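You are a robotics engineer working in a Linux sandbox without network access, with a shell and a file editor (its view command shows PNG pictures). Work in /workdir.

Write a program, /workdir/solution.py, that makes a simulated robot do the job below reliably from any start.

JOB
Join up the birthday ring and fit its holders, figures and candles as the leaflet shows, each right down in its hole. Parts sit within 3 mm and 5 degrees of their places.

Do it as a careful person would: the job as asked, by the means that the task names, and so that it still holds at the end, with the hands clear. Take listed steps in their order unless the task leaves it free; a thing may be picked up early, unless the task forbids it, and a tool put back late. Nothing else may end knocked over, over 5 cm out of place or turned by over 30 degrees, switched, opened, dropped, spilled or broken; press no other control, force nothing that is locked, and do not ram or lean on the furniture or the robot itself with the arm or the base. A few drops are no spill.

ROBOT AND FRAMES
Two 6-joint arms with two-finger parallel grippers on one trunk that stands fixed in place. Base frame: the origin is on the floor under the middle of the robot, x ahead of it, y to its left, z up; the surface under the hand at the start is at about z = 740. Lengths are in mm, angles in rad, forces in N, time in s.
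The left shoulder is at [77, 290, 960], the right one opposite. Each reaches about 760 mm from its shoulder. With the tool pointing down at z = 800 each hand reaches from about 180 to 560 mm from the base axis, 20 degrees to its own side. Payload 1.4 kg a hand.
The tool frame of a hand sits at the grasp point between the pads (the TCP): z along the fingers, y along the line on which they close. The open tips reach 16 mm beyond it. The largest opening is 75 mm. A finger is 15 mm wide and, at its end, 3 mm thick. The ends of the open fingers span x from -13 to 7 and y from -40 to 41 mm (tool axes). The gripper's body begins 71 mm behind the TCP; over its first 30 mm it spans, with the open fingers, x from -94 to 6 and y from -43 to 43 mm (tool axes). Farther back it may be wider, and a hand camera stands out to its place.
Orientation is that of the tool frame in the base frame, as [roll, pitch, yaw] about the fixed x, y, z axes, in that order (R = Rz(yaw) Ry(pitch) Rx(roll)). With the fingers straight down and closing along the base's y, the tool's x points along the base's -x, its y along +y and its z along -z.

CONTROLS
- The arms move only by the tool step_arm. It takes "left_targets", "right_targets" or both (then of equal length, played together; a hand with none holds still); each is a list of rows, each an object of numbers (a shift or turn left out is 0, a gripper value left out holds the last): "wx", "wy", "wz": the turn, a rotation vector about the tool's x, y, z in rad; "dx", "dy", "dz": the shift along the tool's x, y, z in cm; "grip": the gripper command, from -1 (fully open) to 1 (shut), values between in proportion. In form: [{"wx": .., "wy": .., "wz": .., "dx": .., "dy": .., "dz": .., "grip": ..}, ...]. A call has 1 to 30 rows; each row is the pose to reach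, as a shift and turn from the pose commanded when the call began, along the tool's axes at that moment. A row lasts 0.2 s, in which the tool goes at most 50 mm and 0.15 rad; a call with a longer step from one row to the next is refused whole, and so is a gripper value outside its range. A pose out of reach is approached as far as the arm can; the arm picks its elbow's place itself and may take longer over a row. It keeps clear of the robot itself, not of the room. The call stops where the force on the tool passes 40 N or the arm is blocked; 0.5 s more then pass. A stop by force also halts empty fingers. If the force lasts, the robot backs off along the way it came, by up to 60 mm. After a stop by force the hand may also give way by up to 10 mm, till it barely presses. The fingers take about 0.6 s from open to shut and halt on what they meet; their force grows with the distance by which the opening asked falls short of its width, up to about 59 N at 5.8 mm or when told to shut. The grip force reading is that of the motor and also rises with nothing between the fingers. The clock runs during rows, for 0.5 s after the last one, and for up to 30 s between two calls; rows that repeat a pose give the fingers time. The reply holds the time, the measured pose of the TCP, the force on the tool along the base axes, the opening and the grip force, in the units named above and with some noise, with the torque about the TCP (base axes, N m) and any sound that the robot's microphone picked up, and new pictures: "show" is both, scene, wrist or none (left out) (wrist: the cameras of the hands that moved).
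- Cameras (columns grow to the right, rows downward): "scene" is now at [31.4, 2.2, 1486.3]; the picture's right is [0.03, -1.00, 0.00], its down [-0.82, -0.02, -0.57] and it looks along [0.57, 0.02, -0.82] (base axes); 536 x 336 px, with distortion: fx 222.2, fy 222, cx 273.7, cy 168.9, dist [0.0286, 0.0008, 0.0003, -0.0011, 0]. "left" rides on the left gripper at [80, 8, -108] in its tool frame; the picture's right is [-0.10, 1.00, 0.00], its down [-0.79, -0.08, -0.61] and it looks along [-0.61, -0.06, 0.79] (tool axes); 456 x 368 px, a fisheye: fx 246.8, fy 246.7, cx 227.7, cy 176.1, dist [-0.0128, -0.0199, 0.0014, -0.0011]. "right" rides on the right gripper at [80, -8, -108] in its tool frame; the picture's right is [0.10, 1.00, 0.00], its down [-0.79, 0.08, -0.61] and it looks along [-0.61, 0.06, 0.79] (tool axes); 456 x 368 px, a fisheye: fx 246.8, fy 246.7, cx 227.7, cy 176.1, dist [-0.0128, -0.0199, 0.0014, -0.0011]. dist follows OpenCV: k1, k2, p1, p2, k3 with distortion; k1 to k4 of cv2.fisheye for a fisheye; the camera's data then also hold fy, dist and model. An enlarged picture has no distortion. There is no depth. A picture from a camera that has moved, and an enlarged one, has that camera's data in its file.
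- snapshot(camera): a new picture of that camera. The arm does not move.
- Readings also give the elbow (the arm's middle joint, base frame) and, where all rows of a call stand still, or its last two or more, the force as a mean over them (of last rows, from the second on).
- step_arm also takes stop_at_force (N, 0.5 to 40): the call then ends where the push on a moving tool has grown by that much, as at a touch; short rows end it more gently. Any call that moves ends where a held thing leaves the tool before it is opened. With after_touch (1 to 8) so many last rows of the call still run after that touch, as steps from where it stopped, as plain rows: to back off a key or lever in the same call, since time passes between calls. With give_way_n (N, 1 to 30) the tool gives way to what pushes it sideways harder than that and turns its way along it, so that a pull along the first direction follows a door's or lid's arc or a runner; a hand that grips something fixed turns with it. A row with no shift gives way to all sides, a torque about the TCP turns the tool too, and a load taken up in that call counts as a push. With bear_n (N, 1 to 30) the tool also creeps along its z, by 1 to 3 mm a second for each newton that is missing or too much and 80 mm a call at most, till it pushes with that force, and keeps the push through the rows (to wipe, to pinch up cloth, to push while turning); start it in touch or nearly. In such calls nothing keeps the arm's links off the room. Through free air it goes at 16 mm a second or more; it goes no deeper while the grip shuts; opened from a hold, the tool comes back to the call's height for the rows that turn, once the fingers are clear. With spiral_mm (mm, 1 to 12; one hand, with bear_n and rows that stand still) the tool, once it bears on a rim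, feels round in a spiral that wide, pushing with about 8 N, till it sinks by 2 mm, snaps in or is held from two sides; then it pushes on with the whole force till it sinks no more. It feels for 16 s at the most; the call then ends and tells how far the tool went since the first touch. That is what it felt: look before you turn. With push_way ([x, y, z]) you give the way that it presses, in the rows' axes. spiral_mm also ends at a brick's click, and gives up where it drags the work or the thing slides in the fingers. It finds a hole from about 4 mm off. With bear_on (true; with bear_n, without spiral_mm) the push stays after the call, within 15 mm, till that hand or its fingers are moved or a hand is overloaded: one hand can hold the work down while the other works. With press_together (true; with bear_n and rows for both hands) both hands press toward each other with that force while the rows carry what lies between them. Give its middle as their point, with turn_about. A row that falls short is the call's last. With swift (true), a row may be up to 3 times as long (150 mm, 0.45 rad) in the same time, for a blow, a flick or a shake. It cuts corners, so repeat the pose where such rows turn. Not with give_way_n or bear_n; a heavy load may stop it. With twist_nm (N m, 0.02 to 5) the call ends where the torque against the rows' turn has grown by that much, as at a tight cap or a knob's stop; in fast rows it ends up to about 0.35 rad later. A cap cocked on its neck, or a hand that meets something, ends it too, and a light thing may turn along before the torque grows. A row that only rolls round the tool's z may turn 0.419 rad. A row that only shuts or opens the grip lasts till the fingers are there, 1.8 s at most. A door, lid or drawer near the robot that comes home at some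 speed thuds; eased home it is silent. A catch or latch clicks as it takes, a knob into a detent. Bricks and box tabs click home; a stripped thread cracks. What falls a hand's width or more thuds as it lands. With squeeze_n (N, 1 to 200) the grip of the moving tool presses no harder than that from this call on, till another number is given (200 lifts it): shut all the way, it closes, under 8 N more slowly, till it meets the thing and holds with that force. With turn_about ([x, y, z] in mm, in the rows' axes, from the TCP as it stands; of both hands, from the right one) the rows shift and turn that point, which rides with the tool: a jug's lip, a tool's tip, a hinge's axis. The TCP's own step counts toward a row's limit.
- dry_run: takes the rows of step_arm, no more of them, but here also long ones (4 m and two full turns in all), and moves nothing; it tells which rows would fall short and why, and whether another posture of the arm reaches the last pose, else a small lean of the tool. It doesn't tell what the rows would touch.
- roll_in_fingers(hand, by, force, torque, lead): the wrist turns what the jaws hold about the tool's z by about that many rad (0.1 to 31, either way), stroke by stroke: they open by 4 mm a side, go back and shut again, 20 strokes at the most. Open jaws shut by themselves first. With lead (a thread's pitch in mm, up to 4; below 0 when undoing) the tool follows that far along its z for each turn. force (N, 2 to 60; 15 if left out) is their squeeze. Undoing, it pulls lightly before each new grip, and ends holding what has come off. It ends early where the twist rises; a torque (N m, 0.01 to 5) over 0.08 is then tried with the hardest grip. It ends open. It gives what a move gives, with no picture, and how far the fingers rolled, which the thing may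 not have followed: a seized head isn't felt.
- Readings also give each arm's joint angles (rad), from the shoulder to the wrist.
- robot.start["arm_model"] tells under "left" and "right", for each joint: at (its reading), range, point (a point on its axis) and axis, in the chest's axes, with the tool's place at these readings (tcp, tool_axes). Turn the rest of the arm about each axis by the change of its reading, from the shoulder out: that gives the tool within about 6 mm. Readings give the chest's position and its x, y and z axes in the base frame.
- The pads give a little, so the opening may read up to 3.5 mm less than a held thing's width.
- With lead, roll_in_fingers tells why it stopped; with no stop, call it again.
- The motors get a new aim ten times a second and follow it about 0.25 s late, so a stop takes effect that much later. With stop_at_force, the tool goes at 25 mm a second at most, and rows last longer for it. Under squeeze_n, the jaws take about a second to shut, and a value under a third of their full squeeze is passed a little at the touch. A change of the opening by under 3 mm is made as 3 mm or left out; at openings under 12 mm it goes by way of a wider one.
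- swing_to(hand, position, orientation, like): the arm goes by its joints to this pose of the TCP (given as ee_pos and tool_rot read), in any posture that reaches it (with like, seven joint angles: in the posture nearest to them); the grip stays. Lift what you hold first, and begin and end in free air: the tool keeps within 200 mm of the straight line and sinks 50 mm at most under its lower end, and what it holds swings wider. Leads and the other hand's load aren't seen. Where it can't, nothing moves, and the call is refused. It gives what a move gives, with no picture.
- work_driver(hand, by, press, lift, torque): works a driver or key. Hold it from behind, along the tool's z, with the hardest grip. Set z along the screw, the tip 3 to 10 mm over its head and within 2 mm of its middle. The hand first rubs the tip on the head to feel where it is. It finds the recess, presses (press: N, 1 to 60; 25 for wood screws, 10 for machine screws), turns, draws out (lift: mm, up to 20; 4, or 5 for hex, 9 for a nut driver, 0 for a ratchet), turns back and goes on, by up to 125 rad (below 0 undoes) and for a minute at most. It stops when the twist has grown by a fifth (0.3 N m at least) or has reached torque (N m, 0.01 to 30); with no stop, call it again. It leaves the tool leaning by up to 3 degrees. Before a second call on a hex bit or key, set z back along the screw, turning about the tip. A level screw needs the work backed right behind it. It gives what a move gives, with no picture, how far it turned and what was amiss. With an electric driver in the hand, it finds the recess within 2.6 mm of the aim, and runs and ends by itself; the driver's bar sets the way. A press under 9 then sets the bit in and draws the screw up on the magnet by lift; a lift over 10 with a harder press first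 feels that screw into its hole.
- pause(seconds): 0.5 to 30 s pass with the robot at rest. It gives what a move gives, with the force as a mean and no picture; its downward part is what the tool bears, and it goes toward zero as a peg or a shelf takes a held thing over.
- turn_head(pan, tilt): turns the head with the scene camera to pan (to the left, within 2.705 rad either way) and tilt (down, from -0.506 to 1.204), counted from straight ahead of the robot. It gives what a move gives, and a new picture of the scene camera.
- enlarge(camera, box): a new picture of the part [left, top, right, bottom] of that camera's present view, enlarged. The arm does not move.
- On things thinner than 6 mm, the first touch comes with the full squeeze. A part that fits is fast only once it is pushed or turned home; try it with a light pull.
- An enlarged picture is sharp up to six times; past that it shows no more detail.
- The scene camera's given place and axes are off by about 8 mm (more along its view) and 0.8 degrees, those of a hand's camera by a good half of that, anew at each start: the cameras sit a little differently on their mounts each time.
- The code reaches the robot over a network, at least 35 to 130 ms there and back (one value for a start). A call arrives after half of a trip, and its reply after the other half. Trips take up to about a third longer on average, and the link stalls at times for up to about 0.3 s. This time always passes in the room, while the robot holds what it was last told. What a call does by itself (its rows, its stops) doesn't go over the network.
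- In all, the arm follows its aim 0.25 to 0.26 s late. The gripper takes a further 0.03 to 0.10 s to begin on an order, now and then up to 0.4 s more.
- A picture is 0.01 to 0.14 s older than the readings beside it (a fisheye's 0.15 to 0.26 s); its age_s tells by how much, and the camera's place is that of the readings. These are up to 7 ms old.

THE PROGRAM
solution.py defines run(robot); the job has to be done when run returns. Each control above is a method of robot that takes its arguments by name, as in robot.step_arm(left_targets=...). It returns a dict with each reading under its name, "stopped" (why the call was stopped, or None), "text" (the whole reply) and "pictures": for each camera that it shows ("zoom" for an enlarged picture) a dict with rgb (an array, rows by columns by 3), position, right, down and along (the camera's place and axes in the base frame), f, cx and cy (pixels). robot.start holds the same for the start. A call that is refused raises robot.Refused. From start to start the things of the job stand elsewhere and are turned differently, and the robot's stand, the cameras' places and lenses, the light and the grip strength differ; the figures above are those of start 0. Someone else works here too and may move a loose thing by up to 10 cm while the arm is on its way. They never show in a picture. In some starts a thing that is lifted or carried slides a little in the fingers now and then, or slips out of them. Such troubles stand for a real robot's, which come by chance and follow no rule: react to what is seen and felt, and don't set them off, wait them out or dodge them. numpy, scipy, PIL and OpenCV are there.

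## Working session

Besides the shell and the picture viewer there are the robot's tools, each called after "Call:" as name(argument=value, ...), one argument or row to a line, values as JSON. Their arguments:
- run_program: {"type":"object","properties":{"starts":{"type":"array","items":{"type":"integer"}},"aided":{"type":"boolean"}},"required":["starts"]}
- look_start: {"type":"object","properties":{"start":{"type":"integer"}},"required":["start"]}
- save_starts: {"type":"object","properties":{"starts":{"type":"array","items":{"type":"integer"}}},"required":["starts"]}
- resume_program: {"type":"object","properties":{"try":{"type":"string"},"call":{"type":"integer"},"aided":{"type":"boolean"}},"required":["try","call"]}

Start 0 reads:
t: 0.0
left_ee_pos: [303.2, 138.2, 1016.9]
left_tool_rot: [-3.131, 0.001, 3.14]
left_contact_force: [0.0, 0.1, -0.4]
left_ft_torque: [0.02, 0.01, 0.01]
left_width: 75.1
left_grasp_force: 0.1
left_joint angles: [0.51, 0.225, 0.0, 1.428, 1.482, 1.562, 0.506]
left_elbow: [129.1, 262.0, 1217.0]
right_ee_pos: [317.7, -106.8, 969.0]
right_tool_rot: [3.136, 0.01, -3.138]
right_contact_force: [-0.2, -0.8, 0.4]
right_ft_torque: [0.02, 0.02, -0.04]
right_width: 75.1
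right_grasp_force: 0.0
right_joint angles: [0.571, 0.321, 0.0, 1.492, 1.318, 1.573, 0.567]
right_elbow: [146.9, -243.8, 1211.1]
chest position: [-0.1, 0.1, 960.0]
chest axes: [[1.0, 0.0004, 0.0], [-0.0004, 1.0, 0.0], [0.0, 0.0, 1.0]]
head pan, tilt: [0.028, 0.97]
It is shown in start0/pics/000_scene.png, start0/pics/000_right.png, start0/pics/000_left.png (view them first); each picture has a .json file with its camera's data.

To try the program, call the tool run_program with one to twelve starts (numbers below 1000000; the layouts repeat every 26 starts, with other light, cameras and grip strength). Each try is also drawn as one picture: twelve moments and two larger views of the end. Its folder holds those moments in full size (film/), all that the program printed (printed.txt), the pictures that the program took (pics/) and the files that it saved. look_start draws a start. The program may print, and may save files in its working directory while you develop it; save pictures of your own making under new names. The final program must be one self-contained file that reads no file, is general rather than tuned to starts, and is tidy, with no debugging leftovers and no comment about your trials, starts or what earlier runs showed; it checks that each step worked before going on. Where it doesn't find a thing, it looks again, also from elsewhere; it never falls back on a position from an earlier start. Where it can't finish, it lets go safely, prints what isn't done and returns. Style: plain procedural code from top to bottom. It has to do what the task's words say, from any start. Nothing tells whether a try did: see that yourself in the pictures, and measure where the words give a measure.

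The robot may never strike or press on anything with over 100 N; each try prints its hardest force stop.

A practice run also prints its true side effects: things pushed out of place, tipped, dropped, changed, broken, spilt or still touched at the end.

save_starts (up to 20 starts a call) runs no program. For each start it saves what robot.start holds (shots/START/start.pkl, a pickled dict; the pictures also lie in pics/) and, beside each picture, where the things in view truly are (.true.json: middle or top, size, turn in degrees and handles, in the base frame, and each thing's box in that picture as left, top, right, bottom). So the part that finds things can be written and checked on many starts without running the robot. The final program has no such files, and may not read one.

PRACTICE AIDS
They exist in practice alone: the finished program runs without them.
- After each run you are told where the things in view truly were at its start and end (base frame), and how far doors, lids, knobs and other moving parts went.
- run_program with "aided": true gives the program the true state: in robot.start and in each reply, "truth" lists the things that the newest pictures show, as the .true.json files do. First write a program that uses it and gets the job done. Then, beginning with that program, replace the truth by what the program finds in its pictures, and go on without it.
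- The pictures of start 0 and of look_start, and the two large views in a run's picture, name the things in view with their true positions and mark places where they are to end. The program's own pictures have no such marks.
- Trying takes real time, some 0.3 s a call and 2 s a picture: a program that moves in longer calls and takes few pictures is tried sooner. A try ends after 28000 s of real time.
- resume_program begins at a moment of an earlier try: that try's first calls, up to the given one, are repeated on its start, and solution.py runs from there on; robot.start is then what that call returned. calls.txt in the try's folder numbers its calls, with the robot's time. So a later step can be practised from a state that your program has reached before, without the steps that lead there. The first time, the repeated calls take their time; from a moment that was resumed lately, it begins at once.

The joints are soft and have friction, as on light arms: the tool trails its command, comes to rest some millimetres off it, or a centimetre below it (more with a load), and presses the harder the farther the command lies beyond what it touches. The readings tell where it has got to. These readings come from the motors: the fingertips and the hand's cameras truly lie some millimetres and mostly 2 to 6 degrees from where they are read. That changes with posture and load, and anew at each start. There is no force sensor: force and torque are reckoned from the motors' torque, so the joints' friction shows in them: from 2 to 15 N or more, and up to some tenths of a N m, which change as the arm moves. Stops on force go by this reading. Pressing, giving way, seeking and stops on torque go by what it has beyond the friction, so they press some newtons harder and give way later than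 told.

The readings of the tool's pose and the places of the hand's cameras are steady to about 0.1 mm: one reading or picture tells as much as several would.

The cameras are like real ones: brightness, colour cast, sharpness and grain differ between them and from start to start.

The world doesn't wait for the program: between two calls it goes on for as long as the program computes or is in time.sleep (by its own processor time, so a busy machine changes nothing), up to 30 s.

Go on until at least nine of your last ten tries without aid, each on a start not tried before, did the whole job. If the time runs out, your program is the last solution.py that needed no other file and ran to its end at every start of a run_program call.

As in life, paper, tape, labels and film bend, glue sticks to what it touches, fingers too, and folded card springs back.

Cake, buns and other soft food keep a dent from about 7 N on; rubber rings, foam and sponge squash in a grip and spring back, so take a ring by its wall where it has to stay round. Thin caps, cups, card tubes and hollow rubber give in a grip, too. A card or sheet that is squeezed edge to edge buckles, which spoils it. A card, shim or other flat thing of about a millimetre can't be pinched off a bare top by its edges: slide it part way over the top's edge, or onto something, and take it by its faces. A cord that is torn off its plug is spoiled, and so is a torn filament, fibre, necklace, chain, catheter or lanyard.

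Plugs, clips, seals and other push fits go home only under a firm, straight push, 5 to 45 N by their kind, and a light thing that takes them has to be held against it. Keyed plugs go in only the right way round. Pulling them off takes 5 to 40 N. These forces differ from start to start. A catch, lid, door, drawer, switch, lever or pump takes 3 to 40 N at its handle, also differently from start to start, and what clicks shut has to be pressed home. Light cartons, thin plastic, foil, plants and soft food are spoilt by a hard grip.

```bash
cd /workdir; ls -laR . | head -50; cat start0/pics/*.json; nproc; free -g; python3 --version
```

```text
.:
total 16
drwxr-xr-x  4 agent agent 4096 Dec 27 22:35 .
drwxr-xr-x 22 root  root  4096 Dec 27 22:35 ..
drwxr-xr-x  2 agent agent 4096 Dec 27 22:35 pics
drwxr-xr-x  3 agent agent 4096 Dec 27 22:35 start0

./pics:
total 8
drwxr-xr-x 2 agent agent 4096 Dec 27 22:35 .
drwxr-xr-x 4 agent agent 4096 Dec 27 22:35 ..

./start0:
total 12
drwxr-xr-x 3 agent agent 4096 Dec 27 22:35 .
drwxr-xr-x 4 agent agent 4096 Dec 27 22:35 ..
drwxr-xr-x 2 agent agent 4096 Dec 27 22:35 pics

./start0/pics:
total 844
drwxr-xr-x 2 agent agent   4096 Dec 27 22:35 .
drwxr-xr-x 3 agent agent   4096 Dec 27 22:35 ..
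-rw-r--r-- 1 agent agent    275 Jan  1  1970 000_left.json
-rw-r--r-- 1 agent agent 277844 Jan  1  1970 000_left.png
-rw-r--r-- 1 agent agent    272 Jan  1  1970 000_right.json
-rw-r--r-- 1 agent agent 284111 Jan  1  1970 000_right.png
-rw-r--r-- 1 agent agent    269 Jan  1  1970 000_scene.json
-rw-r--r-- 1 agent agent 278266 Jan  1  1970 000_scene.png
{"position": [221.5, 148.5, 1123.5], "right": [0.101, 0.9949, -0.0103], "down": [0.7858, -0.0734, 0.6142], "along": [0.6103, -0.0701, -0.7891], "f": 246.8, "cx": 227.7, "cy": 176.1, "fy": 246.7, "dist": [-0.0128, -0.0199, 0.0014, -0.0011], "model": "fisheye", "age_s": 0.176}{"position": [237.3, -114.9, 1076.7], "right": [-0.0994, 0.995, 0.0038], "down": [0.7809, 0.0757, 0.62], "along": [0.6167, 0.0646, -0.7845], "f": 246.8, "cx": 227.7, "cy": 176.1, "fy": 246.7, "dist": [-0.0128, -0.0199, 0.0014, -0.0011], "model": "fisheye", "age_s": 0.233}{"position": [31.4, 2.2, 1486.3], "right": [0.0282, -0.9996, 0.0], "down": [-0.8246, -0.0233, -0.5653], "along": [0.5651, 0.016, -0.8249], "f": 222.2, "cx": 273.7, "cy": 168.9, "fy": 222.0, "dist": [0.0286, 0.0008, 0.0003, -0.0011, 0], "model": "radial", "age_s": 0.04}2
               total        used        free      shared  buff/cache   available
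Mem:               3           0           3           0           0           3
Swap:              0           0           0
Python 3.13.15
```

View /workdir/start0/pics/000_scene.png

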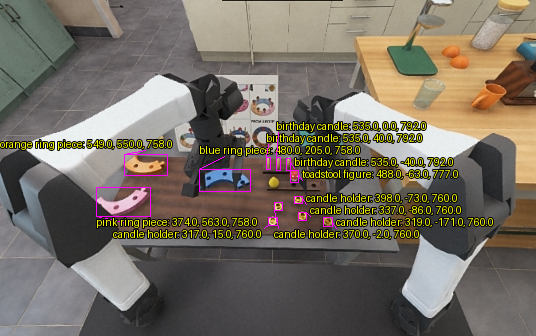

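View /workdir/start0/pics/000_right.png

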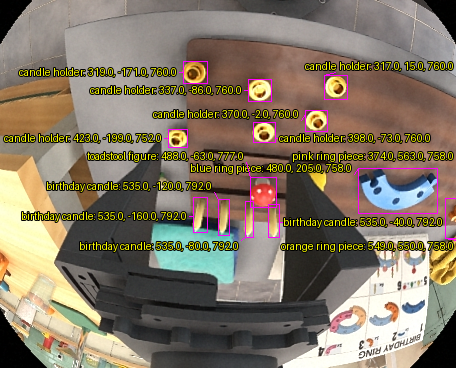

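View /workdir/start0/pics/000_left.png

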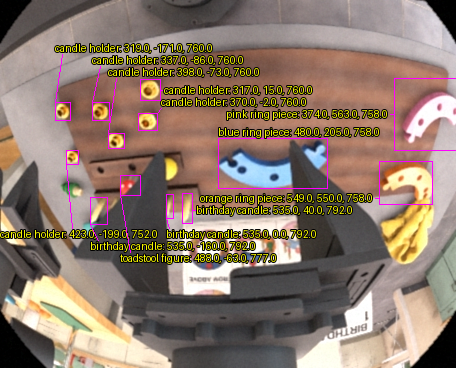

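Call:
save_starts(
  starts=[0,1,2,3,4,5,6,7,8,9,10,11,12],
)

```text
shots/0: start.pkl, pics/000_scene.true.json, pics/000_right.true.json, pics/000_left.true.json
shots/1: start.pkl, pics/000_scene.true.json, pics/000_right.true.json, pics/000_left.true.json
shots/2: start.pkl, pics/000_scene.true.json, pics/000_right.true.json, pics/000_left.true.json
shots/3: start.pkl, pics/000_scene.true.json, pics/000_right.true.json, pics/000_left.true.json
shots/4: start.pkl, pics/000_scene.true.json, pics/000_right.true.json, pics/000_left.true.json
shots/5: start.pkl, pics/000_scene.true.json, pics/000_right.true.json, pics/000_left.true.json
shots/6: start.pkl, pics/000_scene.true.json, pics/000_right.true.json, pics/000_left.true.json
shots/7: start.pkl, pics/000_scene.true.json, pics/000_right.true.json, pics/000_left.true.json
shots/8: start.pkl, pics/000_scene.true.json, pics/000_right.true.json, pics/000_left.true.json
shots/9: start.pkl, pics/000_scene.true.json, pics/000_right.true.json, pics/000_left.true.json
shots/10: start.pkl, pics/000_scene.true.json, pics/000_right.true.json, pics/000_left.true.json
shots/11: start.pkl, pics/000_scene.true.json, pics/000_right.true.json, pics/000_left.true.json
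shots/12: start.pkl, pics/000_scene.true.json, pics/000_right.true.json, pics/000_left.true.json
```

Call:
look_start(
  start=1,
)

```text
t: 0.0
left_ee_pos: [323.3, 90.7, 968.3]
left_tool_rot: [3.14, 0.007, -3.14]
left_contact_force: [-0.2, 0.0, -0.4]
left_ft_torque: [-0.01, 0.0, 0.0]
left_width: 75.2
left_grasp_force: 0.1
left_joint angles: [0.6, 0.382, 0.0, 1.412, 1.342, 1.576, 0.602]
left_elbow: [157.9, 233.0, 1205.1]
right_ee_pos: [334.5, -207.2, 968.6]
right_tool_rot: [3.135, -0.005, -3.14]
right_contact_force: [-0.8, 0.6, -0.8]
right_ft_torque: [0.0, 0.01, 0.03]
right_width: 75.2
right_grasp_force: 0.0
right_joint angles: [0.279, 0.232, 0.0, 1.611, 1.302, 1.564, 0.278]
right_elbow: [138.1, -277.9, 1216.9]
chest position: [-0.2, -0.1, 960.0]
chest axes: [[1.0, 0.0, 0.0], [0.0, 1.0, 0.0], [0.0, 0.0, 1.0]]
head pan, tilt: [0.374, 1.155]
pictures: runs/002_start1/pics/000_scene.png, runs/002_start1/pics/000_right.png, runs/002_start1/pics/000_left.png
```

```bash
cd /workdir; ls -R shots/0 runs; cat shots/0/pics/000_scene.true.json; echo; cat shots/0/pics/000_left.true.json; echo; python3 -c "
import pickle
d=pickle.load(open('shots/0/start.pkl','rb'))
for k,v in d.items():
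    if k=='pictures':
        for c,p in v.items(): print(c,{a:(b if a!='rgb' else b.shape) for a,b in p.items()})
    else: print(k,':',v)
"; pip list 2>/dev/null
```

```text
runs:
002_start1

runs/002_start1:
pics

runs/002_start1/pics:
000_left.json
000_left.png
000_right.json
000_right.png
000_scene.json
000_scene.png

shots/0:
pics
start.pkl

shots/0/pics:
000_left.json
000_left.png
000_left.true.json
000_right.json
000_right.png
000_right.true.json
000_scene.json
000_scene.png
000_scene.true.json
{"time_s": 0.0, "things": [{"name": "blue ring piece", "centre": [480.0, 205.0, 758.0], "size": [197.0, 85.0, 20.0], "yaw": -90.0, "tilt": 0, "foot_top_z": [748.0, 768.0], "box": [199, 169, 250, 191]}, {"name": "orange ring piece", "centre": [549.0, 550.0, 758.0], "size": [197.0, 85.0, 20.0], "yaw": 67.0, "tilt": 0, "foot_top_z": [748.0, 768.0], "box": [124, 154, 167, 175]}, {"name": "pink ring piece", "centre": [374.0, 563.0, 758.0], "size": [197.0, 85.0, 20.0], "yaw": 106.0, "tilt": 0, "foot_top_z": [748.0, 768.0], "box": [96, 187, 150, 216]}, {"name": "candle holder", "centre": [370.0, -2.0, 760.0], "size": [30.0, 30.0, 25.0], "yaw": 1.0, "tilt": 0, "foot_top_z": [748.0, 773.0], "box": [274, 202, 282, 210]}, {"name": "birthday candle", "centre": [535.0, 40.0, 792.0], "size": [12.0, 12.0, 88.0], "yaw": -90.0, "tilt": 0, "foot_top_z": [748.0, 836.0], "box": [266, 157, 270, 169]}, {"name": "candle holder", "centre": [398.0, -73.0, 760.0], "size": [30.0, 30.0, 25.0], "yaw": 5.0, "tilt": 0, "foot_top_z": [748.0, 773.0], "box": [294, 196, 302, 203]}, {"name": "birthday candle", "centre": [535.0, 0.0, 792.0], "size": [12.0, 12.0, 88.0], "yaw": -90.0, "tilt": 0, "foot_top_z": [748.0, 836.0], "box": [276, 157, 280, 170]}, {"name": "candle holder", "centre": [423.0, -199.0, 752.0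], "size": [30.0, 30.0, 25.0], "yaw": 15.0, "tilt": 0, "foot_top_z": [740.0, 765.0]}, {"name": "birthday candle", "centre": [535.0, -40.0, 792.0], "size": [12.0, 12.0, 88.0], "yaw": -90.0, "tilt": 0, "foot_top_z": [748.0, 836.0], "box": [286, 158, 290, 170]}, {"name": "candle holder", "centre": [317.0, 15.0, 760.0], "size": [30.0, 30.0, 25.0], "yaw": -90.0, "tilt": 0, "foot_top_z": [748.0, 773.0], "box": [268, 217, 277, 225]}, {"name": "birthday candle", "centre": [535.0, -80.0, 792.0], "size": [12.0, 12.0, 88.0], "yaw": -90.0, "tilt": 0, "foot_top_z": [748.0, 836.0]}, {"name": "candle holder", "centre": [337.0, -86.0, 760.0], "size": [30.0, 30.0, 25.0], "yaw": 38.0, "tilt": 0, "foot_top_z": [748.0, 773.0], "box": [298, 212, 306, 220]}, {"name": "birthday candle", "centre": [535.0, -120.0, 792.0], "size": [12.0, 12.0, 88.0], "yaw": -90.0, "tilt": 0, "foot_top_z": [748.0, 836.0]}, {"name": "candle holder", "centre": [319.0, -171.0, 760.0], "size": [30.0, 30.0, 25.0], "yaw": 145.0, "tilt": 0, "foot_top_z": [748.0, 773.0], "box": [323, 217, 332, 226]}, {"name": "birthday candle", "centre": [535.0, -160.0, 792.0], "size": [12.0, 12.0, 88.0], "yaw": -90.0, "tilt": 0, "foot_top_z": [748.0, 836.0]}, {"name": "toadstool figure", "centre": [488.0, -63.0, 777.0], "size": [39.0, 39.0, 58.0], "yaw": 0.0, "tilt": 0, "foot_top_z": [748.0, 806.0], "box": [290, 170, 298, 182]}]}
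{"time_s": 0.0, "things": [{"name": "blue ring piece", "centre": [480.0, 205.0, 758.0], "size": [197.0, 85.0, 20.0], "yaw": -90.0, "tilt": 0, "foot_top_z": [748.0, 768.0], "box": [218, 138, 327, 188]}, {"name": "orange ring piece", "centre": [549.0, 550.0, 758.0], "size": [197.0, 85.0, 20.0], "yaw": 67.0, "tilt": 0, "foot_top_z": [748.0, 768.0], "box": [379, 161, 432, 204]}, {"name": "pink ring piece", "centre": [374.0, 563.0, 758.0], "size": [197.0, 85.0, 20.0], "yaw": 106.0, "tilt": 0, "foot_top_z": [748.0, 768.0], "box": [394, 78, 468, 150]}, {"name": "candle holder", "centre": [370.0, -2.0, 760.0], "size": [30.0, 30.0, 25.0], "yaw": 1.0, "tilt": 0, "foot_top_z": [748.0, 773.0], "box": [138, 113, 157, 130]}, {"name": "birthday candle", "centre": [535.0, 40.0, 792.0], "size": [12.0, 12.0, 88.0], "yaw": -90.0, "tilt": 0, "foot_top_z": [748.0, 836.0], "box": [182, 193, 192, 223]}, {"name": "candle holder", "centre": [398.0, -73.0, 760.0], "size": [30.0, 30.0, 25.0], "yaw": 5.0, "tilt": 0, "foot_top_z": [748.0, 773.0], "box": [108, 133, 124, 148]}, {"name": "birthday candle", "centre": [535.0, 0.0, 792.0], "size": [12.0, 12.0, 88.0], "yaw": -90.0, "tilt": 0, "foot_top_z": [748.0, 836.0], "box": [166, 194, 173, 218]}, {"name": "candle holder", "centre": [423.0, -199.0, 752.0], "size": [30.0, 30.0, 25.0], "yaw": 15.0, "tilt": 0, "foot_top_z": [740.0, 765.0], "box": [66, 150, 78, 164]}, {"name": "birthday candle", "centre": [535.0, -40.0, 792.0], "size": [12.0, 12.0, 88.0], "yaw": -90.0, "tilt": 0, "foot_top_z": [748.0, 836.0]}, {"name": "candle holder", "centre": [317.0, 15.0, 760.0], "size": [30.0, 30.0, 25.0], "yaw": -90.0, "tilt": 0, "foot_top_z": [748.0, 773.0], "box": [140, 79, 160, 100]}, {"name": "birthday candle", "centre": [535.0, -80.0, 792.0], "size": [12.0, 12.0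, 88.0], "yaw": -90.0, "tilt": 0, "foot_top_z": [748.0, 836.0]}, {"name": "candle holder", "centre": [337.0, -86.0, 760.0], "size": [30.0, 30.0, 25.0], "yaw": 38.0, "tilt": 0, "foot_top_z": [748.0, 773.0], "box": [92, 102, 109, 120]}, {"name": "birthday candle", "centre": [535.0, -120.0, 792.0], "size": [12.0, 12.0, 88.0], "yaw": -90.0, "tilt": 0, "foot_top_z": [748.0, 836.0]}, {"name": "candle holder", "centre": [319.0, -171.0, 760.0], "size": [30.0, 30.0, 25.0], "yaw": 145.0, "tilt": 0, "foot_top_z": [748.0, 773.0], "box": [55, 102, 70, 120]}, {"name": "birthday candle", "centre": [535.0, -160.0, 792.0], "size": [12.0, 12.0, 88.0], "yaw": -90.0, "tilt": 0, "foot_top_z": [748.0, 836.0], "box": [90, 197, 107, 224]}, {"name": "toadstool figure", "centre": [488.0, -63.0, 777.0], "size": [39.0, 39.0, 58.0], "yaw": 0.0, "tilt": 0, "foot_top_z": [748.0, 806.0], "box": [120, 175, 140, 195]}]}
stopped : None
text : t: 0.0
left_ee_pos: [303.2, 138.2, 1016.9]
left_tool_rot: [-3.131, 0.001, 3.14]
left_contact_force: [0.0, 0.1, -0.4]
left_ft_torque: [0.02, 0.01, 0.01]
left_width: 75.1
left_grasp_force: 0.1
left_joint angles: [0.51, 0.225, 0.0, 1.428, 1.482, 1.562, 0.506]
left_elbow: [129.1, 262.0, 1217.0]
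right_ee_pos: [317.7, -106.8, 969.0]
right_tool_rot: [3.136, 0.01, -3.138]
right_contact_force: [-0.2, -0.8, 0.4]
right_ft_torque: [0.02, 0.02, -0.04]
right_width: 75.1
right_grasp_force: 0.0
right_joint angles: [0.571, 0.321, 0.0, 1.492, 1.318, 1.573, 0.567]
right_elbow: [146.9, -243.8, 1211.1]
chest position: [-0.1, 0.1, 960.0]
chest axes: [[1.0, 0.0004, 0.0], [-0.0004, 1.0, 0.0], [0.0, 0.0, 1.0]]
head pan, tilt: [0.028, 0.97]
t : 0.0
left_ee_pos : [303.2, 138.2, 1016.9]
left_tool_rot : [-3.131, 0.001, 3.14]
left_contact_force : [0.0, 0.1, -0.4]
left_ft_torque : [0.02, 0.01, 0.01]
left_width : 75.1
left_grasp_force : 0.1
left_joint angles : [0.51, 0.225, 0.0, 1.428, 1.482, 1.562, 0.506]
left_elbow : [129.1, 262.0, 1217.0]
right_ee_pos : [317.7, -106.8, 969.0]
right_tool_rot : [3.136, 0.01, -3.138]
right_contact_force : [-0.2, -0.8, 0.4]
right_ft_torque : [0.02, 0.02, -0.04]
right_width : 75.1
right_grasp_force : 0.0
right_joint angles : [0.571, 0.321, 0.0, 1.492, 1.318, 1.573, 0.567]
right_elbow : [146.9, -243.8, 1211.1]
chest position : [-0.1, 0.1, 960.0]
chest axes : [[1.0, 0.0004, 0.0], [-0.0004, 1.0, 0.0], [0.0, 0.0, 1.0]]
head pan, tilt : [0.028, 0.97]
scene {'position': array([  31.4,    2.2, 1486.3]), 'right': array([ 0.0282, -0.9996,  0.    ]), 'down': array([-0.8246, -0.0233, -0.5653]), 'along': array([ 0.5651,  0.016 , -0.8249]), 'f': 222.2, 'cx': 273.7, 'cy': 168.9, 'fy': 222.0, 'dist': array([ 0.0286,  0.0008,  0.0003, -0.0011,  0.    ]), 'model': 'radial', 'age_s': 0.04, 'rgb': (336, 536, 3)}
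right {'position': array([ 237.3, -114.9, 1076.7]), 'right': array([-0.0994,  0.995 ,  0.0038]), 'down': array([0.7809, 0.0757, 0.62  ]), 'along': array([ 0.6167,  0.0646, -0.7845]), 'f': 246.8, 'cx': 227.7, 'cy': 176.1, 'fy': 246.7, 'dist': array([-0.0128, -0.0199,  0.0014, -0.0011]), 'model': 'fisheye', 'age_s': 0.233, 'rgb': (368, 456, 3)}
left {'position': array([ 221.5,  148.5, 1123.5]), 'right': array([ 0.101 ,  0.9949, -0.0103]), 'down': array([ 0.7858, -0.0734,  0.6142]), 'along': array([ 0.6103, -0.0701, -0.7891]), 'f': 246.8, 'cx': 227.7, 'cy': 176.1, 'fy': 246.7, 'dist': array([-0.0128, -0.0199,  0.0014, -0.0011]), 'model': 'fisheye', 'age_s': 0.176, 'rgb': (368, 456, 3)}
arm_model : {'left': {'at': [0.50911, 0.22515, 0.0, 1.42681, 1.48266, 1.56207, 0.50649], 'range': [[-2.58309, 3.01942], [-1.53589, 2.05949], [0.0, 0.0], [0.03491, 3.05433], [-1.53589, 1.53589], [0.03491, 3.10669], [-2.05949, 2.05949]], 'point': [[60.0, 300.0, -40.9], [77.5, 290.2, 0.0], [77.5, 290.2, 0.0], [128.9, 261.5, 257.3], [346.4, 140.1, 297.2], [381.4, 120.6, 223.5], [346.9, 139.5, 187.9]], 'axis': [[0.0, 0.0, -1.0], [0.4874, 0.8732, 0.0], [0.0, 0.0, 0.0], [0.4874, 0.8732, 0.0], [0.4874, 0.8732, 0.0], [0.8731, -0.4874, 0.0069], [-0.0017, 0.0109, 0.9999]], 'slides': [False, False, False, False, False, False, False], 'tcp': [303.2, 138.2, 56.9], 'tool_axes': [[-1.0, 0.0027, -0.0018], [0.0027, 0.9999, -0.0109], [0.0017, -0.0109, -0.9999]]}, 'right': {'at': [0.57072, 0.32097, 0.0, 1.49278, 1.31685, 1.57219, 0.56776], 'range': [[-2.58309, 3.01942], [-1.53589, 2.05949], [0.0, 0.0], [0.03491, 3.05433], [-1.53589, 1.53589], [0.03491, 3.10669], [-2.05949, 2.05949]], 'point': [[60.0, -300.0, -40.9], [76.8, -289.2, 0.0], [76.8, -289.2, 0.0], [146.9, -244.2, 250.5], [359.2, -107.9, 249.8], [393.1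, -86.2, 176.3], [360.2, -107.3, 140.5]], 'axis': [[0.0, 0.0, 1.0], [-0.5402, 0.8415, 0.0], [0.0, 0.0, 0.0], [-0.5402, 0.8415, 0.0], [-0.5402, 0.8415, 0.0], [-0.8415, -0.5402, -0.011], [0.01, 0.0048, -0.9999]], 'slides': [False, False, False, False, False, False, False], 'tcp': [317.5, -106.8, 9.1], 'tool_axes': [[-0.9999, -0.0029, -0.01], [-0.0029, 1.0, 0.0048], [0.01, 0.0048, -0.9999]]}}
```

View /workdir/runs/002_start1/pics/000_scene.png

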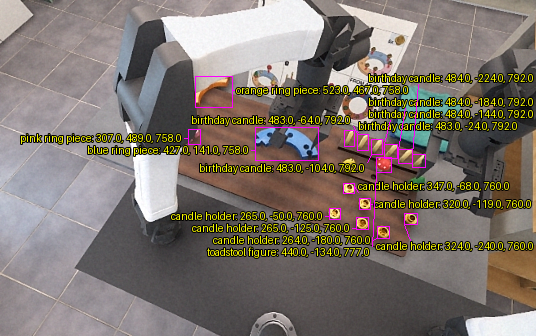

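Call:
save_starts(
  starts=[13,14,15,16,17,18,19,20,21,22,23,24,25],
)

```text
shots/13: start.pkl, pics/000_scene.true.json, pics/000_right.true.json, pics/000_left.true.json
shots/14: start.pkl, pics/000_scene.true.json, pics/000_right.true.json, pics/000_left.true.json
shots/15: start.pkl, pics/000_scene.true.json, pics/000_right.true.json, pics/000_left.true.json
shots/16: start.pkl, pics/000_scene.true.json, pics/000_right.true.json, pics/000_left.true.json
shots/17: start.pkl, pics/000_scene.true.json, pics/000_right.true.json, pics/000_left.true.json
shots/18: start.pkl, pics/000_scene.true.json, pics/000_right.true.json, pics/000_left.true.json
shots/19: start.pkl, pics/000_scene.true.json, pics/000_right.true.json, pics/000_left.true.json
shots/20: start.pkl, pics/000_scene.true.json, pics/000_right.true.json, pics/000_left.true.json
shots/21: start.pkl, pics/000_scene.true.json, pics/000_right.true.json, pics/000_left.true.json
shots/22: start.pkl, pics/000_scene.true.json, pics/000_right.true.json, pics/000_left.true.json
shots/23: start.pkl, pics/000_scene.true.json, pics/000_right.true.json, pics/000_left.true.json
shots/24: start.pkl, pics/000_scene.true.json, pics/000_right.true.json, pics/000_left.true.json
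shots/25: start.pkl, pics/000_scene.true.json, pics/000_right.true.json, pics/000_left.true.json
```

```bash
cd /workdir; mkdir -p tmp; cat > tmp/mont.py <<'E'
import pickle,sys,numpy as np,cv2
ims=[]
for s in range(12):
    d=pickle.load(open(f'shots/{s}/start.pkl','rb'))
    im=d['pictures']['scene']['rgb'].copy()
    cv2.putText(im,str(s),(5,20),0,0.7,(255,0,0),2)
    ims.append(im)
rows=[np.hstack(ims[i:i+3]) for i in range(0,12,3)]
cv2.imwrite('tmp/m.png',np.vstack(rows)[:,:,::-1])
E
python3 tmp/mont.py; python3 -c "import numpy,scipy,cv2,PIL;print(numpy.__version__,scipy.__version__,cv2.__version__)"; python3 -c "import torch"; python3 -c "import sklearn"; python3 -c "import matplotlib"; which gcc g++ cc
```

```text
2.3.5 1.16.1 4.12.0Traceback (most recent call last):
  File "<string>", line 1, in <module>
    import torch
ModuleNotFoundError: No module named 'torch'
Traceback (most recent call last):
  File "<string>", line 1, in <module>
    import sklearn
ModuleNotFoundError: No module named 'sklearn'
Traceback (most recent call last):
  File "<string>", line 1, in <module>
    import matplotlib
ModuleNotFoundError: No module named 'matplotlib'
which: no gcc in (/usr/local/sbin:/usr/local/bin:/usr/sbin:/usr/bin:/sbin:/bin)
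which: no g++ in (/usr/local/sbin:/usr/local/bin:/usr/sbin:/usr/bin:/sbin:/bin)
which: no cc in (/usr/local/sbin:/usr/local/bin:/usr/sbin:/usr/bin:/sbin:/bin)
```

View /workdir/tmp/m.png

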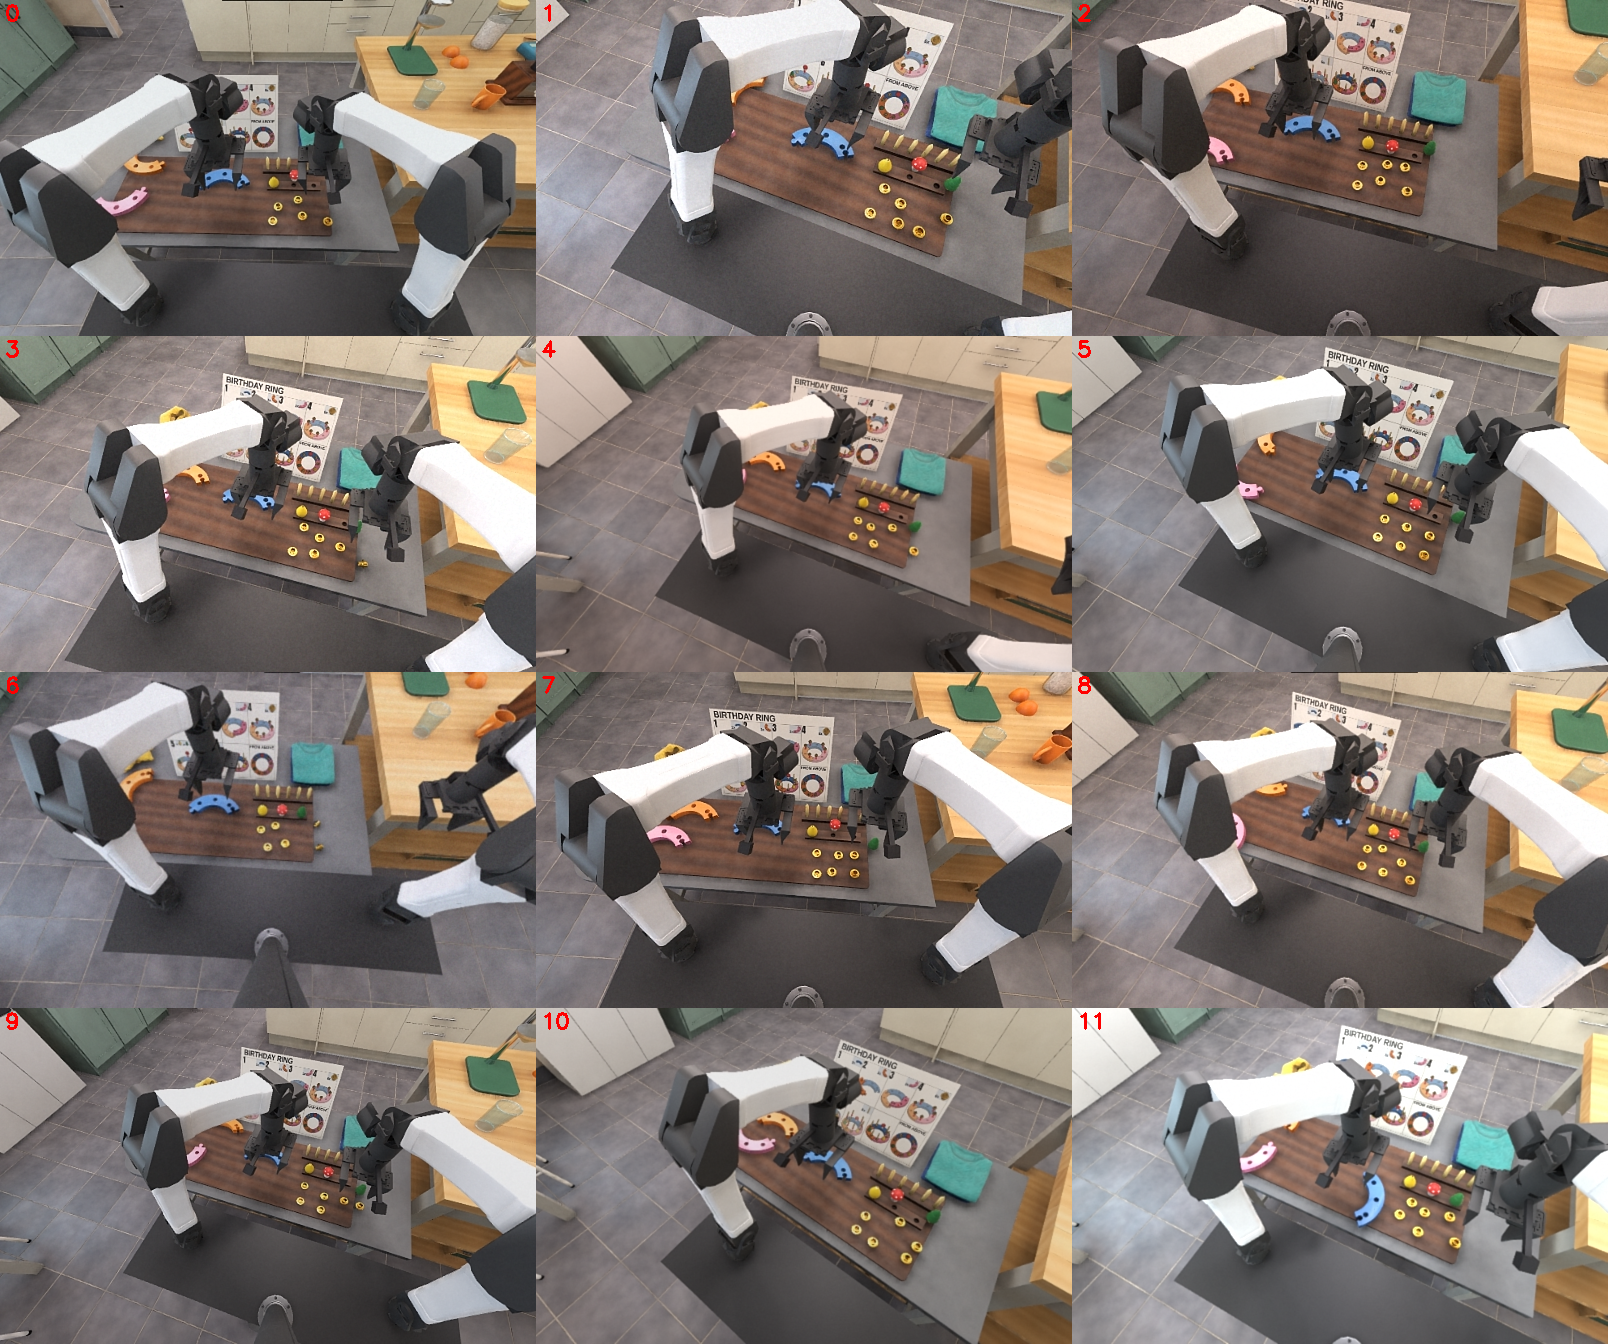

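```bash
cd /workdir; cat > tmp/tr.py <<'E'
import json,pickle
for s in range(26):
    T={}
    for c in ['scene','left','right']:
        for t in json.load(open(f'shots/{s}/pics/000_{c}.true.json'))['things']:
            T[(t['name'],tuple(t['centre']))]=t
    d=pickle.load(open(f'shots/{s}/start.pkl','rb'))
    print(s,'L',d['left_ee_pos'],'R',d['right_ee_pos'],d['right_tool_rot'],d['head pan, tilt'])
    for nm in sorted(set(k[0] for k in T)):
        print('   ',nm,[(int(t['centre'][0]),int(t['centre'][1]),int(t['centre'][2]),int(t['yaw']))+((t['tilt'],) if t['tilt'] else ()) for k,t in T.items() if k[0]==nm], set(tuple(t['size']) for k,t in T.items() if k[0]==nm) if s<2 else '')
E
python3 tmp/tr.py
```

```text
0 L [303.2, 138.2, 1016.9] R [317.7, -106.8, 969.0] [3.136, 0.01, -3.138] [0.028, 0.97]
    birthday candle [(535, 40, 792, -90), (535, 0, 792, -90), (535, -40, 792, -90), (535, -80, 792, -90), (535, -120, 792, -90), (535, -160, 792, -90)] {(12.0, 12.0, 88.0)}
    blue ring piece [(480, 205, 758, -90)] {(197.0, 85.0, 20.0)}
    candle holder [(370, -2, 760, 1), (398, -73, 760, 5), (423, -199, 752, 15), (317, 15, 760, -90), (337, -86, 760, 38), (319, -171, 760, 145)] {(30.0, 30.0, 25.0)}
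    orange ring piece [(549, 550, 758, 67)] {(197.0, 85.0, 20.0)}
    pink ring piece [(374, 563, 758, 106)] {(197.0, 85.0, 20.0)}
    toadstool figure [(488, -63, 777, 0)] {(39.0, 39.0, 58.0)}
1 L [323.3, 90.7, 968.3] R [334.5, -207.2, 968.6] [3.135, -0.005, -3.14] [0.374, 1.155]
    birthday candle [(483, -24, 792, -90), (483, -64, 792, -90), (483, -104, 792, -90), (484, -144, 792, -90), (484, -184, 792, -90), (484, -224, 792, -90)] {(12.0, 12.0, 88.0)}
    blue ring piece [(427, 141, 758, -90)] {(197.0, 85.0, 20.0)}
    candle holder [(347, -68, 760, 65), (320, -119, 760, -16), (324, -240, 760, 167), (265, -50, 760, -90), (265, -125, 760, -90), (264, -180, 760, 67)] {(30.0, 30.0, 25.0)}
    orange ring piece [(523, 467, 758, -24)] {(197.0, 85.0, 20.0)}
    pink ring piece [(307, 489, 758, -51)] {(197.0, 85.0, 20.0)}
    toadstool figure [(440, -134, 777, -17)] {(39.0, 39.0, 58.0)}
2 L [329.6, 217.6, 968.7] R [279.2, -433.7, 965.6] [-3.123, -0.011, -3.142] [0.257, 1.119]
    birthday candle [(535, 90, 792, -90), (535, 50, 792, -90), (535, 10, 792, -90), (535, -30, 792, -90), (535, -70, 792, -90), (535, -110, 792, -90)] 
    blue ring piece [(480, 255, 758, -90)] 
    candle holder [(385, 65, 760, -90), (407, -8, 760, -3), (412, -62, 760, 99), (317, 65, 760, -90), (348, 2, 760, -156), (334, -80, 760, 24)] 
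    orange ring piece [(563, 593, 758, -104)] 
    pink ring piece [(318, 556, 758, -88)] 
    toadstool figure [(460, -10, 777, -90)] 
3 L [313.1, 116.0, 969.1] R [302.0, -144.5, 968.7] [3.131, 0.005, 3.14] [0.244, 1.016]
    birthday candle [(535, 40, 792, -90), (535, 0, 792, -90), (535, -40, 792, -90), (535, -80, 792, -90), (535, -120, 792, -90), (535, -160, 792, -90)] 
    blue ring piece [(480, 205, 758, -90)] 
    candle holder [(411, -4, 760, -10), (385, -60, 760, -90), (371, -129, 760, 56), (317, 15, 760, -90), (327, -52, 760, 1), (338, -206, 752, 49, 66)] 
    orange ring piece [(520, 470, 758, -90)] 
    pink ring piece [(353, 562, 758, 119)] 
    toadstool figure [(460, -60, 777, -90)] 
4 L [315.3, 108.1, 969.6] R [250.4, -474.4, 1021.2] [-3.12, 0.0, 3.142] [0.377, 1.072]
    birthday candle [(535, -10, 792, -90), (535, -50, 792, -90), (535, -90, 792, -90), (535, -130, 792, -90), (535, -170, 792, -90), (535, -210, 792, -90)] 
    blue ring piece [(480, 155, 758, -90)] 
    candle holder [(385, -35, 760, -90), (377, -86, 760, -38), (403, -162, 760, 31), (317, -35, 760, -90), (317, -110, 760, -90), (346, -250, 752, 61)] 
    orange ring piece [(520, 420, 758, -90)] 
    pink ring piece [(345, 504, 758, 159)] 
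    toadstool figure [(460, -110, 777, -90)] 
5 L [298.8, 148.1, 968.7] R [307.2, -123.0, 969.2] [-3.14, -0.017, -3.14] [0.405, 1.131]
    birthday candle [(485, 40, 792, -90), (485, 0, 792, -90), (485, -40, 792, -90), (485, -80, 792, -90), (485, -120, 792, -90), (485, -160, 792, -90)] 
    blue ring piece [(430, 205, 758, -90)] 
    candle holder [(335, 15, 760, -90), (335, -60, 760, -90), (335, -135, 760, -90), (267, 15, 760, -90), (267, -60, 760, -90), (267, -135, 760, -90)] 
    orange ring piece [(504, 549, 758, 14)] 
    pink ring piece [(270, 541, 758, 68)] 
    toadstool figure [(410, -60, 777, -90)] 
6 L [347.5, 191.4, 968.6] R [283.8, -427.3, 965.6] [-3.124, -0.009, 3.14] [0.068, 1.201]
    birthday candle [(485, 90, 792, -90), (485, 50, 792, -90), (485, 10, 792, -90), (485, -30, 792, -90), (485, -70, 792, -90), (485, -110, 792, -90)] 
    blue ring piece [(430, 255, 758, -90)] 
    candle holder [(335, 65, 760, -90), (355, 12, 760, 131), (378, -149, 752, -177, 66), (267, 35, 760, 138), (285, -28, 760, 175), (281, -156, 752, 10, 66)] 
    orange ring piece [(496, 592, 758, -25)] 
    pink ring piece [(264, 593, 758, -112)] 
    toadstool figure [(410, -10, 777, -90)] 
7 L [309.6, 124.5, 969.1] R [307.6, -128.6, 1003.0] [3.136, -0.002, -3.14] [0.079, 1.056]
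    birthday candle [(535, 40, 792, -90), (535, 0, 792, -90), (535, -40, 792, -90), (535, -80, 792, -90), (535, -120, 792, -90), (535, -160, 792, -90)] 
    blue ring piece [(480, 205, 758, -90)] 
    candle holder [(382, -6, 760, -178), (380, -81, 760, -173), (385, -135, 760, -90), (306, -11, 760, -45), (317, -60, 760, -90), (317, -135, 760, -90)] 
    orange ring piece [(520, 470, 758, -90)] 
    pink ring piece [(401, 535, 758, -88)] 
    toadstool figure [(488, -64, 777, 141)] 
8 L [299.7, 147.7, 968.8] R [322.6, -86.8, 968.7] [3.133, 0.002, -3.14] [0.333, 1.072]
    birthday candle [(535, 90, 792, -90), (535, 50, 792, -90), (535, 10, 792, -90), (535, -30, 792, -90), (535, -70, 792, -90), (535, -110, 792, -90)] 
    blue ring piece [(480, 255, 758, -90)] 
    candle holder [(385, 65, 760, -90), (404, 14, 760, -36), (373, -61, 760, 33), (317, 65, 760, -90), (317, -10, 760, -90), (319, -101, 760, 58)] 
    orange ring piece [(535, 560, 758, 80)] 
    pink ring piece [(307, 575, 758, -126)] 
    toadstool figure [(460, -10, 777, -90)] 
9 L [303.8, 138.8, 969.1] R [306.6, -128.8, 968.5] [-3.141, -0.007, -3.138] [0.311, 1.073]
    birthday candle [(535, 40, 792, -90), (535, 0, 792, -90), (535, -40, 792, -90), (535, -80, 792, -90), (535, -120, 792, -90), (535, -160, 792, -90)] 
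    blue ring piece [(480, 205, 758, -90)] 
    candle holder [(385, 15, 760, -90), (364, -68, 760, 153), (368, -143, 760, -120), (317, 15, 760, -90), (306, -66, 760, 136), (370, -204, 752, -2)] 
    orange ring piece [(592, 453, 759, -91, 12)] 
    pink ring piece [(358, 539, 758, 131)] 
    toadstool figure [(460, -60, 777, -90)] 
10 L [300.6, 254.8, 968.8] R [290.0, -415.3, 966.4] [-3.122, -0.01, 3.138] [0.627, 0.991]
    birthday candle [(527, 132, 792, -91), (527, 92, 792, -91), (526, 52, 792, -91), (526, 12, 792, -91), (526, -28, 792, -91), (525, -68, 792, -91)] 
    blue ring piece [(474, 297, 758, -91)] 
    candle holder [(369, 92, 760, 95), (415, -3, 760, 25), (372, -76, 760, 80), (313, 93, 760, -31), (308, 34, 760, -91), (323, -65, 760, -168)] 
    orange ring piece [(517, 562, 758, -91)] 
    pink ring piece [(378, 598, 758, 103)] 
    toadstool figure [(478, 46, 777, 97)] 
11 L [296.2, 157.3, 969.8] R [291.5, -160.8, 993.5] [3.138, -0.005, -3.141] [0.443, 1.037]
    birthday candle [(535, 40, 792, -90), (535, 0, 792, -90), (535, -40, 792, -90), (535, -80, 792, -90), (535, -120, 792, -90), (535, -160, 792, -90)] 
    blue ring piece [(355, 109, 758, -170)] 
    candle holder [(400, -14, 760, -15), (385, -60, 760, -90), (404, -133, 760, 175), (345, 7, 760, -26), (317, -60, 760, -90), (332, -166, 760, 161)] 
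    orange ring piece [(563, 547, 758, -133)] 
    pink ring piece [(316, 551, 758, 137)] 
    toadstool figure [(460, -60, 777, -90)] 
12 L [300.8, 141.6, 972.2] R [344.2, -194.3, 968.8] [3.133, 0.004, 3.142] [0.264, 1.072]
    birthday candle [(485, -10, 792, -90), (485, -50, 792, -90), (485, -90, 792, -90), (485, -130, 792, -90), (485, -170, 792, -90), (485, -210, 792, -90)] 
    blue ring piece [(430, 155, 758, -90)] 
    candle holder [(335, -35, 760, -90), (335, -110, 760, -90), (342, -165, 760, -162), (267, -35, 760, -90), (267, -110, 760, -90), (359, -253, 752, -34)] 
    orange ring piece [(501, 518, 758, 60)] 
    pink ring piece [(330, 420, 758, -90)] 
    toadstool figure [(410, -110, 777, -90)] 
13 L [316.6, 237.8, 1017.1] R [263.1, -68.0, 968.9] [-3.126, -0.009, -3.14] [0.534, 1.14]
    birthday candle [(485, 140, 792, -90), (485, 100, 792, -90), (485, 60, 792, -90), (485, 20, 792, -90), (485, -20, 792, -90), (485, -60, 792, -90)] 
    blue ring piece [(430, 305, 758, -90)] 
    candle holder [(360, 106, 760, -170), (335, 40, 760, -90), (330, -17, 760, 52), (280, 114, 760, -155), (263, 13, 760, -87), (273, -103, 752, -133)] 
    orange ring piece [(517, 634, 758, 167)] 
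    pink ring piece [(331, 657, 758, 88)] 
    toadstool figure [(410, 40, 777, -90)] 
14 L [250.2, 106.2, 1018.8] R [308.6, -132.8, 1008.6] [3.124, 0.016, 3.14] [0.272, 1.072]
    birthday candle [(535, 40, 792, -90), (535, 0, 792, -90), (535, -40, 792, -90), (535, -80, 792, -90), (535, -120, 792, -90), (535, -160, 792, -90)] 
    blue ring piece [(480, 205, 758, -90)] 
    candle holder [(385, 15, 760, -90), (427, -50, 760, -86), (340, -204, 752, 2, 66), (317, 15, 760, -90), (317, -60, 760, -90), (317, -135, 760, -90)] 
    orange ring piece [(541, 559, 758, 53)] 
    pink ring piece [(343, 507, 758, -60)] 
    toadstool figure [(491, -104, 777, 78)] 
15 L [291.8, 163.2, 1013.3] R [305.9, -131.9, 968.5] [3.134, -0.003, -3.14] [0.382, 1.084]
    birthday candle [(535, 40, 792, -90), (535, 0, 792, -90), (535, -40, 792, -90), (535, -80, 792, -90), (535, -120, 792, -90), (535, -160, 792, -90)] 
    blue ring piece [(480, 205, 758, -90)] 
    candle holder [(400, -14, 760, 70), (385, -60, 760, -90), (369, -175, 760, -106), (317, 15, 760, -90), (338, -48, 760, -179), (328, -115, 760, -69)] 
    orange ring piece [(583, 526, 758, -176)] 
    pink ring piece [(338, 502, 758, 136)] 
    toadstool figure [(493, -45, 777, 96)] 
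16 L [327.8, 213.8, 969.8] R [267.6, -53.0, 970.3] [3.131, 0.0, -3.14] [0.391, 1.1]
    birthday candle [(485, 140, 792, -90), (485, 100, 792, -90), (485, 60, 792, -90), (485, 20, 792, -90), (485, -20, 792, -90), (485, -60, 792, -90)] 
    blue ring piece [(451, 203, 758, 1)] 
    candle holder [(335, 115, 760, -90), (350, 47, 760, -37), (304, -101, 752, -1), (285, 101, 760, -139), (267, 40, 760, -90), (267, -35, 760, -90)] 
    orange ring piece [(516, 658, 758, -60)] 
    pink ring piece [(356, 644, 758, -89)] 
    toadstool figure [(410, 40, 777, -90)] 
17 L [312.7, 112.4, 969.0] R [253.6, -471.7, 967.9] [-3.13, -0.007, -3.141] [0.417, 1.094]
    birthday candle [(535, -10, 792, -90), (535, -50, 792, -90), (535, -90, 792, -90), (535, -130, 792, -90), (535, -170, 792, -90), (535, -210, 792, -90)] 
    blue ring piece [(480, 155, 758, -90)] 
    candle holder [(385, -35, 760, -90), (402, -90, 760, 123), (363, -164, 760, -2), (314, -59, 760, -134), (317, -110, 760, -90), (336, -215, 760, 49)] 
    orange ring piece [(556, 456, 758, 95)] 
    pink ring piece [(380, 420, 758, -90)] 
    toadstool figure [(460, -110, 777, -90)] 
18 L [311.6, 245.5, 1029.1] R [319.5, -100.0, 968.6] [-3.138, 0.007, -3.138] [0.272, 1.121]
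    birthday candle [(485, 90, 792, -90), (485, 50, 792, -90), (485, 10, 792, -90), (485, -30, 792, -90), (485, -70, 792, -90), (485, -110, 792, -90)] 
    blue ring piece [(430, 255, 758, -90)] 
    candle holder [(335, 65, 760, -90), (335, -47, 760, 75), (336, -111, 760, 92), (267, 65, 760, -90), (255, -4, 760, 170), (267, -152, 752, 5)] 
    orange ring piece [(506, 600, 758, 65)] 
    pink ring piece [(323, 562, 758, 95)] 
    toadstool figure [(410, -10, 777, -90)] 
19 L [260.9, 78.7, 996.0] R [345.0, -194.3, 968.6] [-3.136, 0.002, 3.141] [0.29, 1.121]
    birthday candle [(535, -10, 792, -90), (535, -50, 792, -90), (535, -90, 792, -90), (535, -130, 792, -90), (535, -170, 792, -90), (535, -210, 792, -90)] 
    blue ring piece [(480, 155, 758, -90)] 
    candle holder [(381, -44, 760, 161), (371, -96, 760, 25), (385, -185, 760, -90), (307, -54, 760, -60), (306, -150, 760, 27), (345, -229, 760, 177)] 
    orange ring piece [(520, 420, 758, -90)] 
    pink ring piece [(317, 503, 758, -129)] 
    toadstool figure [(460, -110, 777, -90)] 
20 L [348.1, 185.2, 968.9] R [263.7, -68.5, 969.1] [3.131, 0.0, -3.14] [0.38, 1.08]
    birthday candle [(485, 90, 792, -90), (485, 50, 792, -90), (485, 10, 792, -90), (485, -30, 792, -90), (485, -70, 792, -90), (485, -110, 792, -90)] 
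    blue ring piece [(430, 255, 758, -90)] 
    candle holder [(335, 65, 760, -90), (362, -14, 760, 1), (353, -81, 760, -177), (267, 65, 760, -90), (287, -34, 760, -61), (286, -108, 760, -98)] 
    orange ring piece [(525, 596, 758, 99)] 
    pink ring piece [(286, 580, 758, 146)] 
    toadstool figure [(410, -10, 777, -90)] 
21 L [311.2, 238.7, 999.2] R [284.0, -426.0, 967.5] [-3.135, -0.003, 3.14] [0.602, 1.148]
    birthday candle [(485, 90, 792, -90), (485, 50, 792, -90), (485, 10, 792, -90), (485, -30, 792, -90), (485, -70, 792, -90), (485, -110, 792, -90)] 
    blue ring piece [(430, 255, 758, -90)] 
    candle holder [(319, 39, 760, 100), (324, -42, 760, 109), (331, -131, 760, -57), (267, 65, 760, -90), (257, 13, 760, -124), (264, -155, 752, 15, 66)] 
    orange ring piece [(523, 595, 758, 157)] 
    pink ring piece [(330, 621, 758, 81)] 
    toadstool figure [(410, -10, 777, -90)] 
22 L [360.9, 245.8, 968.7] R [283.3, -430.4, 965.8] [-3.126, -0.003, 3.14] [0.564, 1.183]
    birthday candle [(485, 90, 792, -90), (485, 50, 792, -90), (485, 10, 792, -90), (485, -30, 792, -90), (485, -70, 792, -90), (485, -110, 792, -90)] 
    blue ring piece [(430, 255, 758, -90)] 
    candle holder [(336, 47, 760, -162), (322, -28, 760, 83), (367, -101, 760, -141), (265, 37, 760, 83), (267, -10, 760, -90), (267, -85, 760, -90)] 
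    orange ring piece [(482, 562, 758, 109)] 
    pink ring piece [(292, 549, 758, -36)] 
    toadstool figure [(410, -10, 777, -90)] 
23 L [308.7, 127.8, 992.1] R [249.7, -474.3, 1004.5] [-3.117, -0.002, 3.138] [0.323, 1.141]
    birthday candle [(535, -10, 792, -90), (535, -50, 792, -90), (535, -90, 792, -90), (535, -130, 792, -90), (535, -170, 792, -90), (535, -210, 792, -90)] 
    blue ring piece [(480, 155, 758, -90)] 
    candle holder [(385, -35, 760, -90), (406, -84, 760, -81), (391, -175, 760, 57), (322, -50, 760, 131), (336, -125, 760, -85), (336, -207, 760, 20)] 
    orange ring piece [(562, 477, 758, -75)] 
    pink ring piece [(372, 458, 758, 111)] 
    toadstool figure [(460, -110, 777, -90)] 
24 L [324.4, 224.6, 991.2] R [293.7, -408.6, 994.6] [-3.129, -0.007, 3.14] [0.654, 1.173]
    birthday candle [(535, 140, 792, -90), (535, 100, 792, -90), (535, 60, 792, -90), (535, 20, 792, -90), (535, -20, 792, -90), (535, -60, 792, -90)] 
    blue ring piece [(480, 305, 758, -90)] 
    candle holder [(370, 91, 760, -120), (374, 18, 760, 63), (407, -33, 760, 100), (317, 115, 760, -90), (317, 40, 760, -90), (330, -83, 760, -17)] 
    orange ring piece [(577, 640, 758, 85)] 
    pink ring piece [(345, 643, 758, 82)] 
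    toadstool figure [(460, 40, 777, -90)] 
25 L [340.8, 203.4, 968.8] R [270.0, -453.2, 1022.4] [-3.117, 0.0, 3.14] [0.429, 1.0]
    birthday candle [(535, 40, 792, -90), (535, 0, 792, -90), (535, -40, 792, -90), (535, -80, 792, -90), (535, -120, 792, -90), (535, -160, 792, -90)] 
    blue ring piece [(480, 205, 758, -90)] 
    candle holder [(385, 15, 760, -90), (385, -60, 760, -90), (364, -194, 752, -71), (331, 1, 760, -176), (337, -50, 760, 68), (317, -135, 760, -90)] 
    orange ring piece [(525, 517, 758, 98)] 
    pink ring piece [(346, 543, 758, 137)] 
    toadstool figure [(460, -60, 777, -90)] 
```

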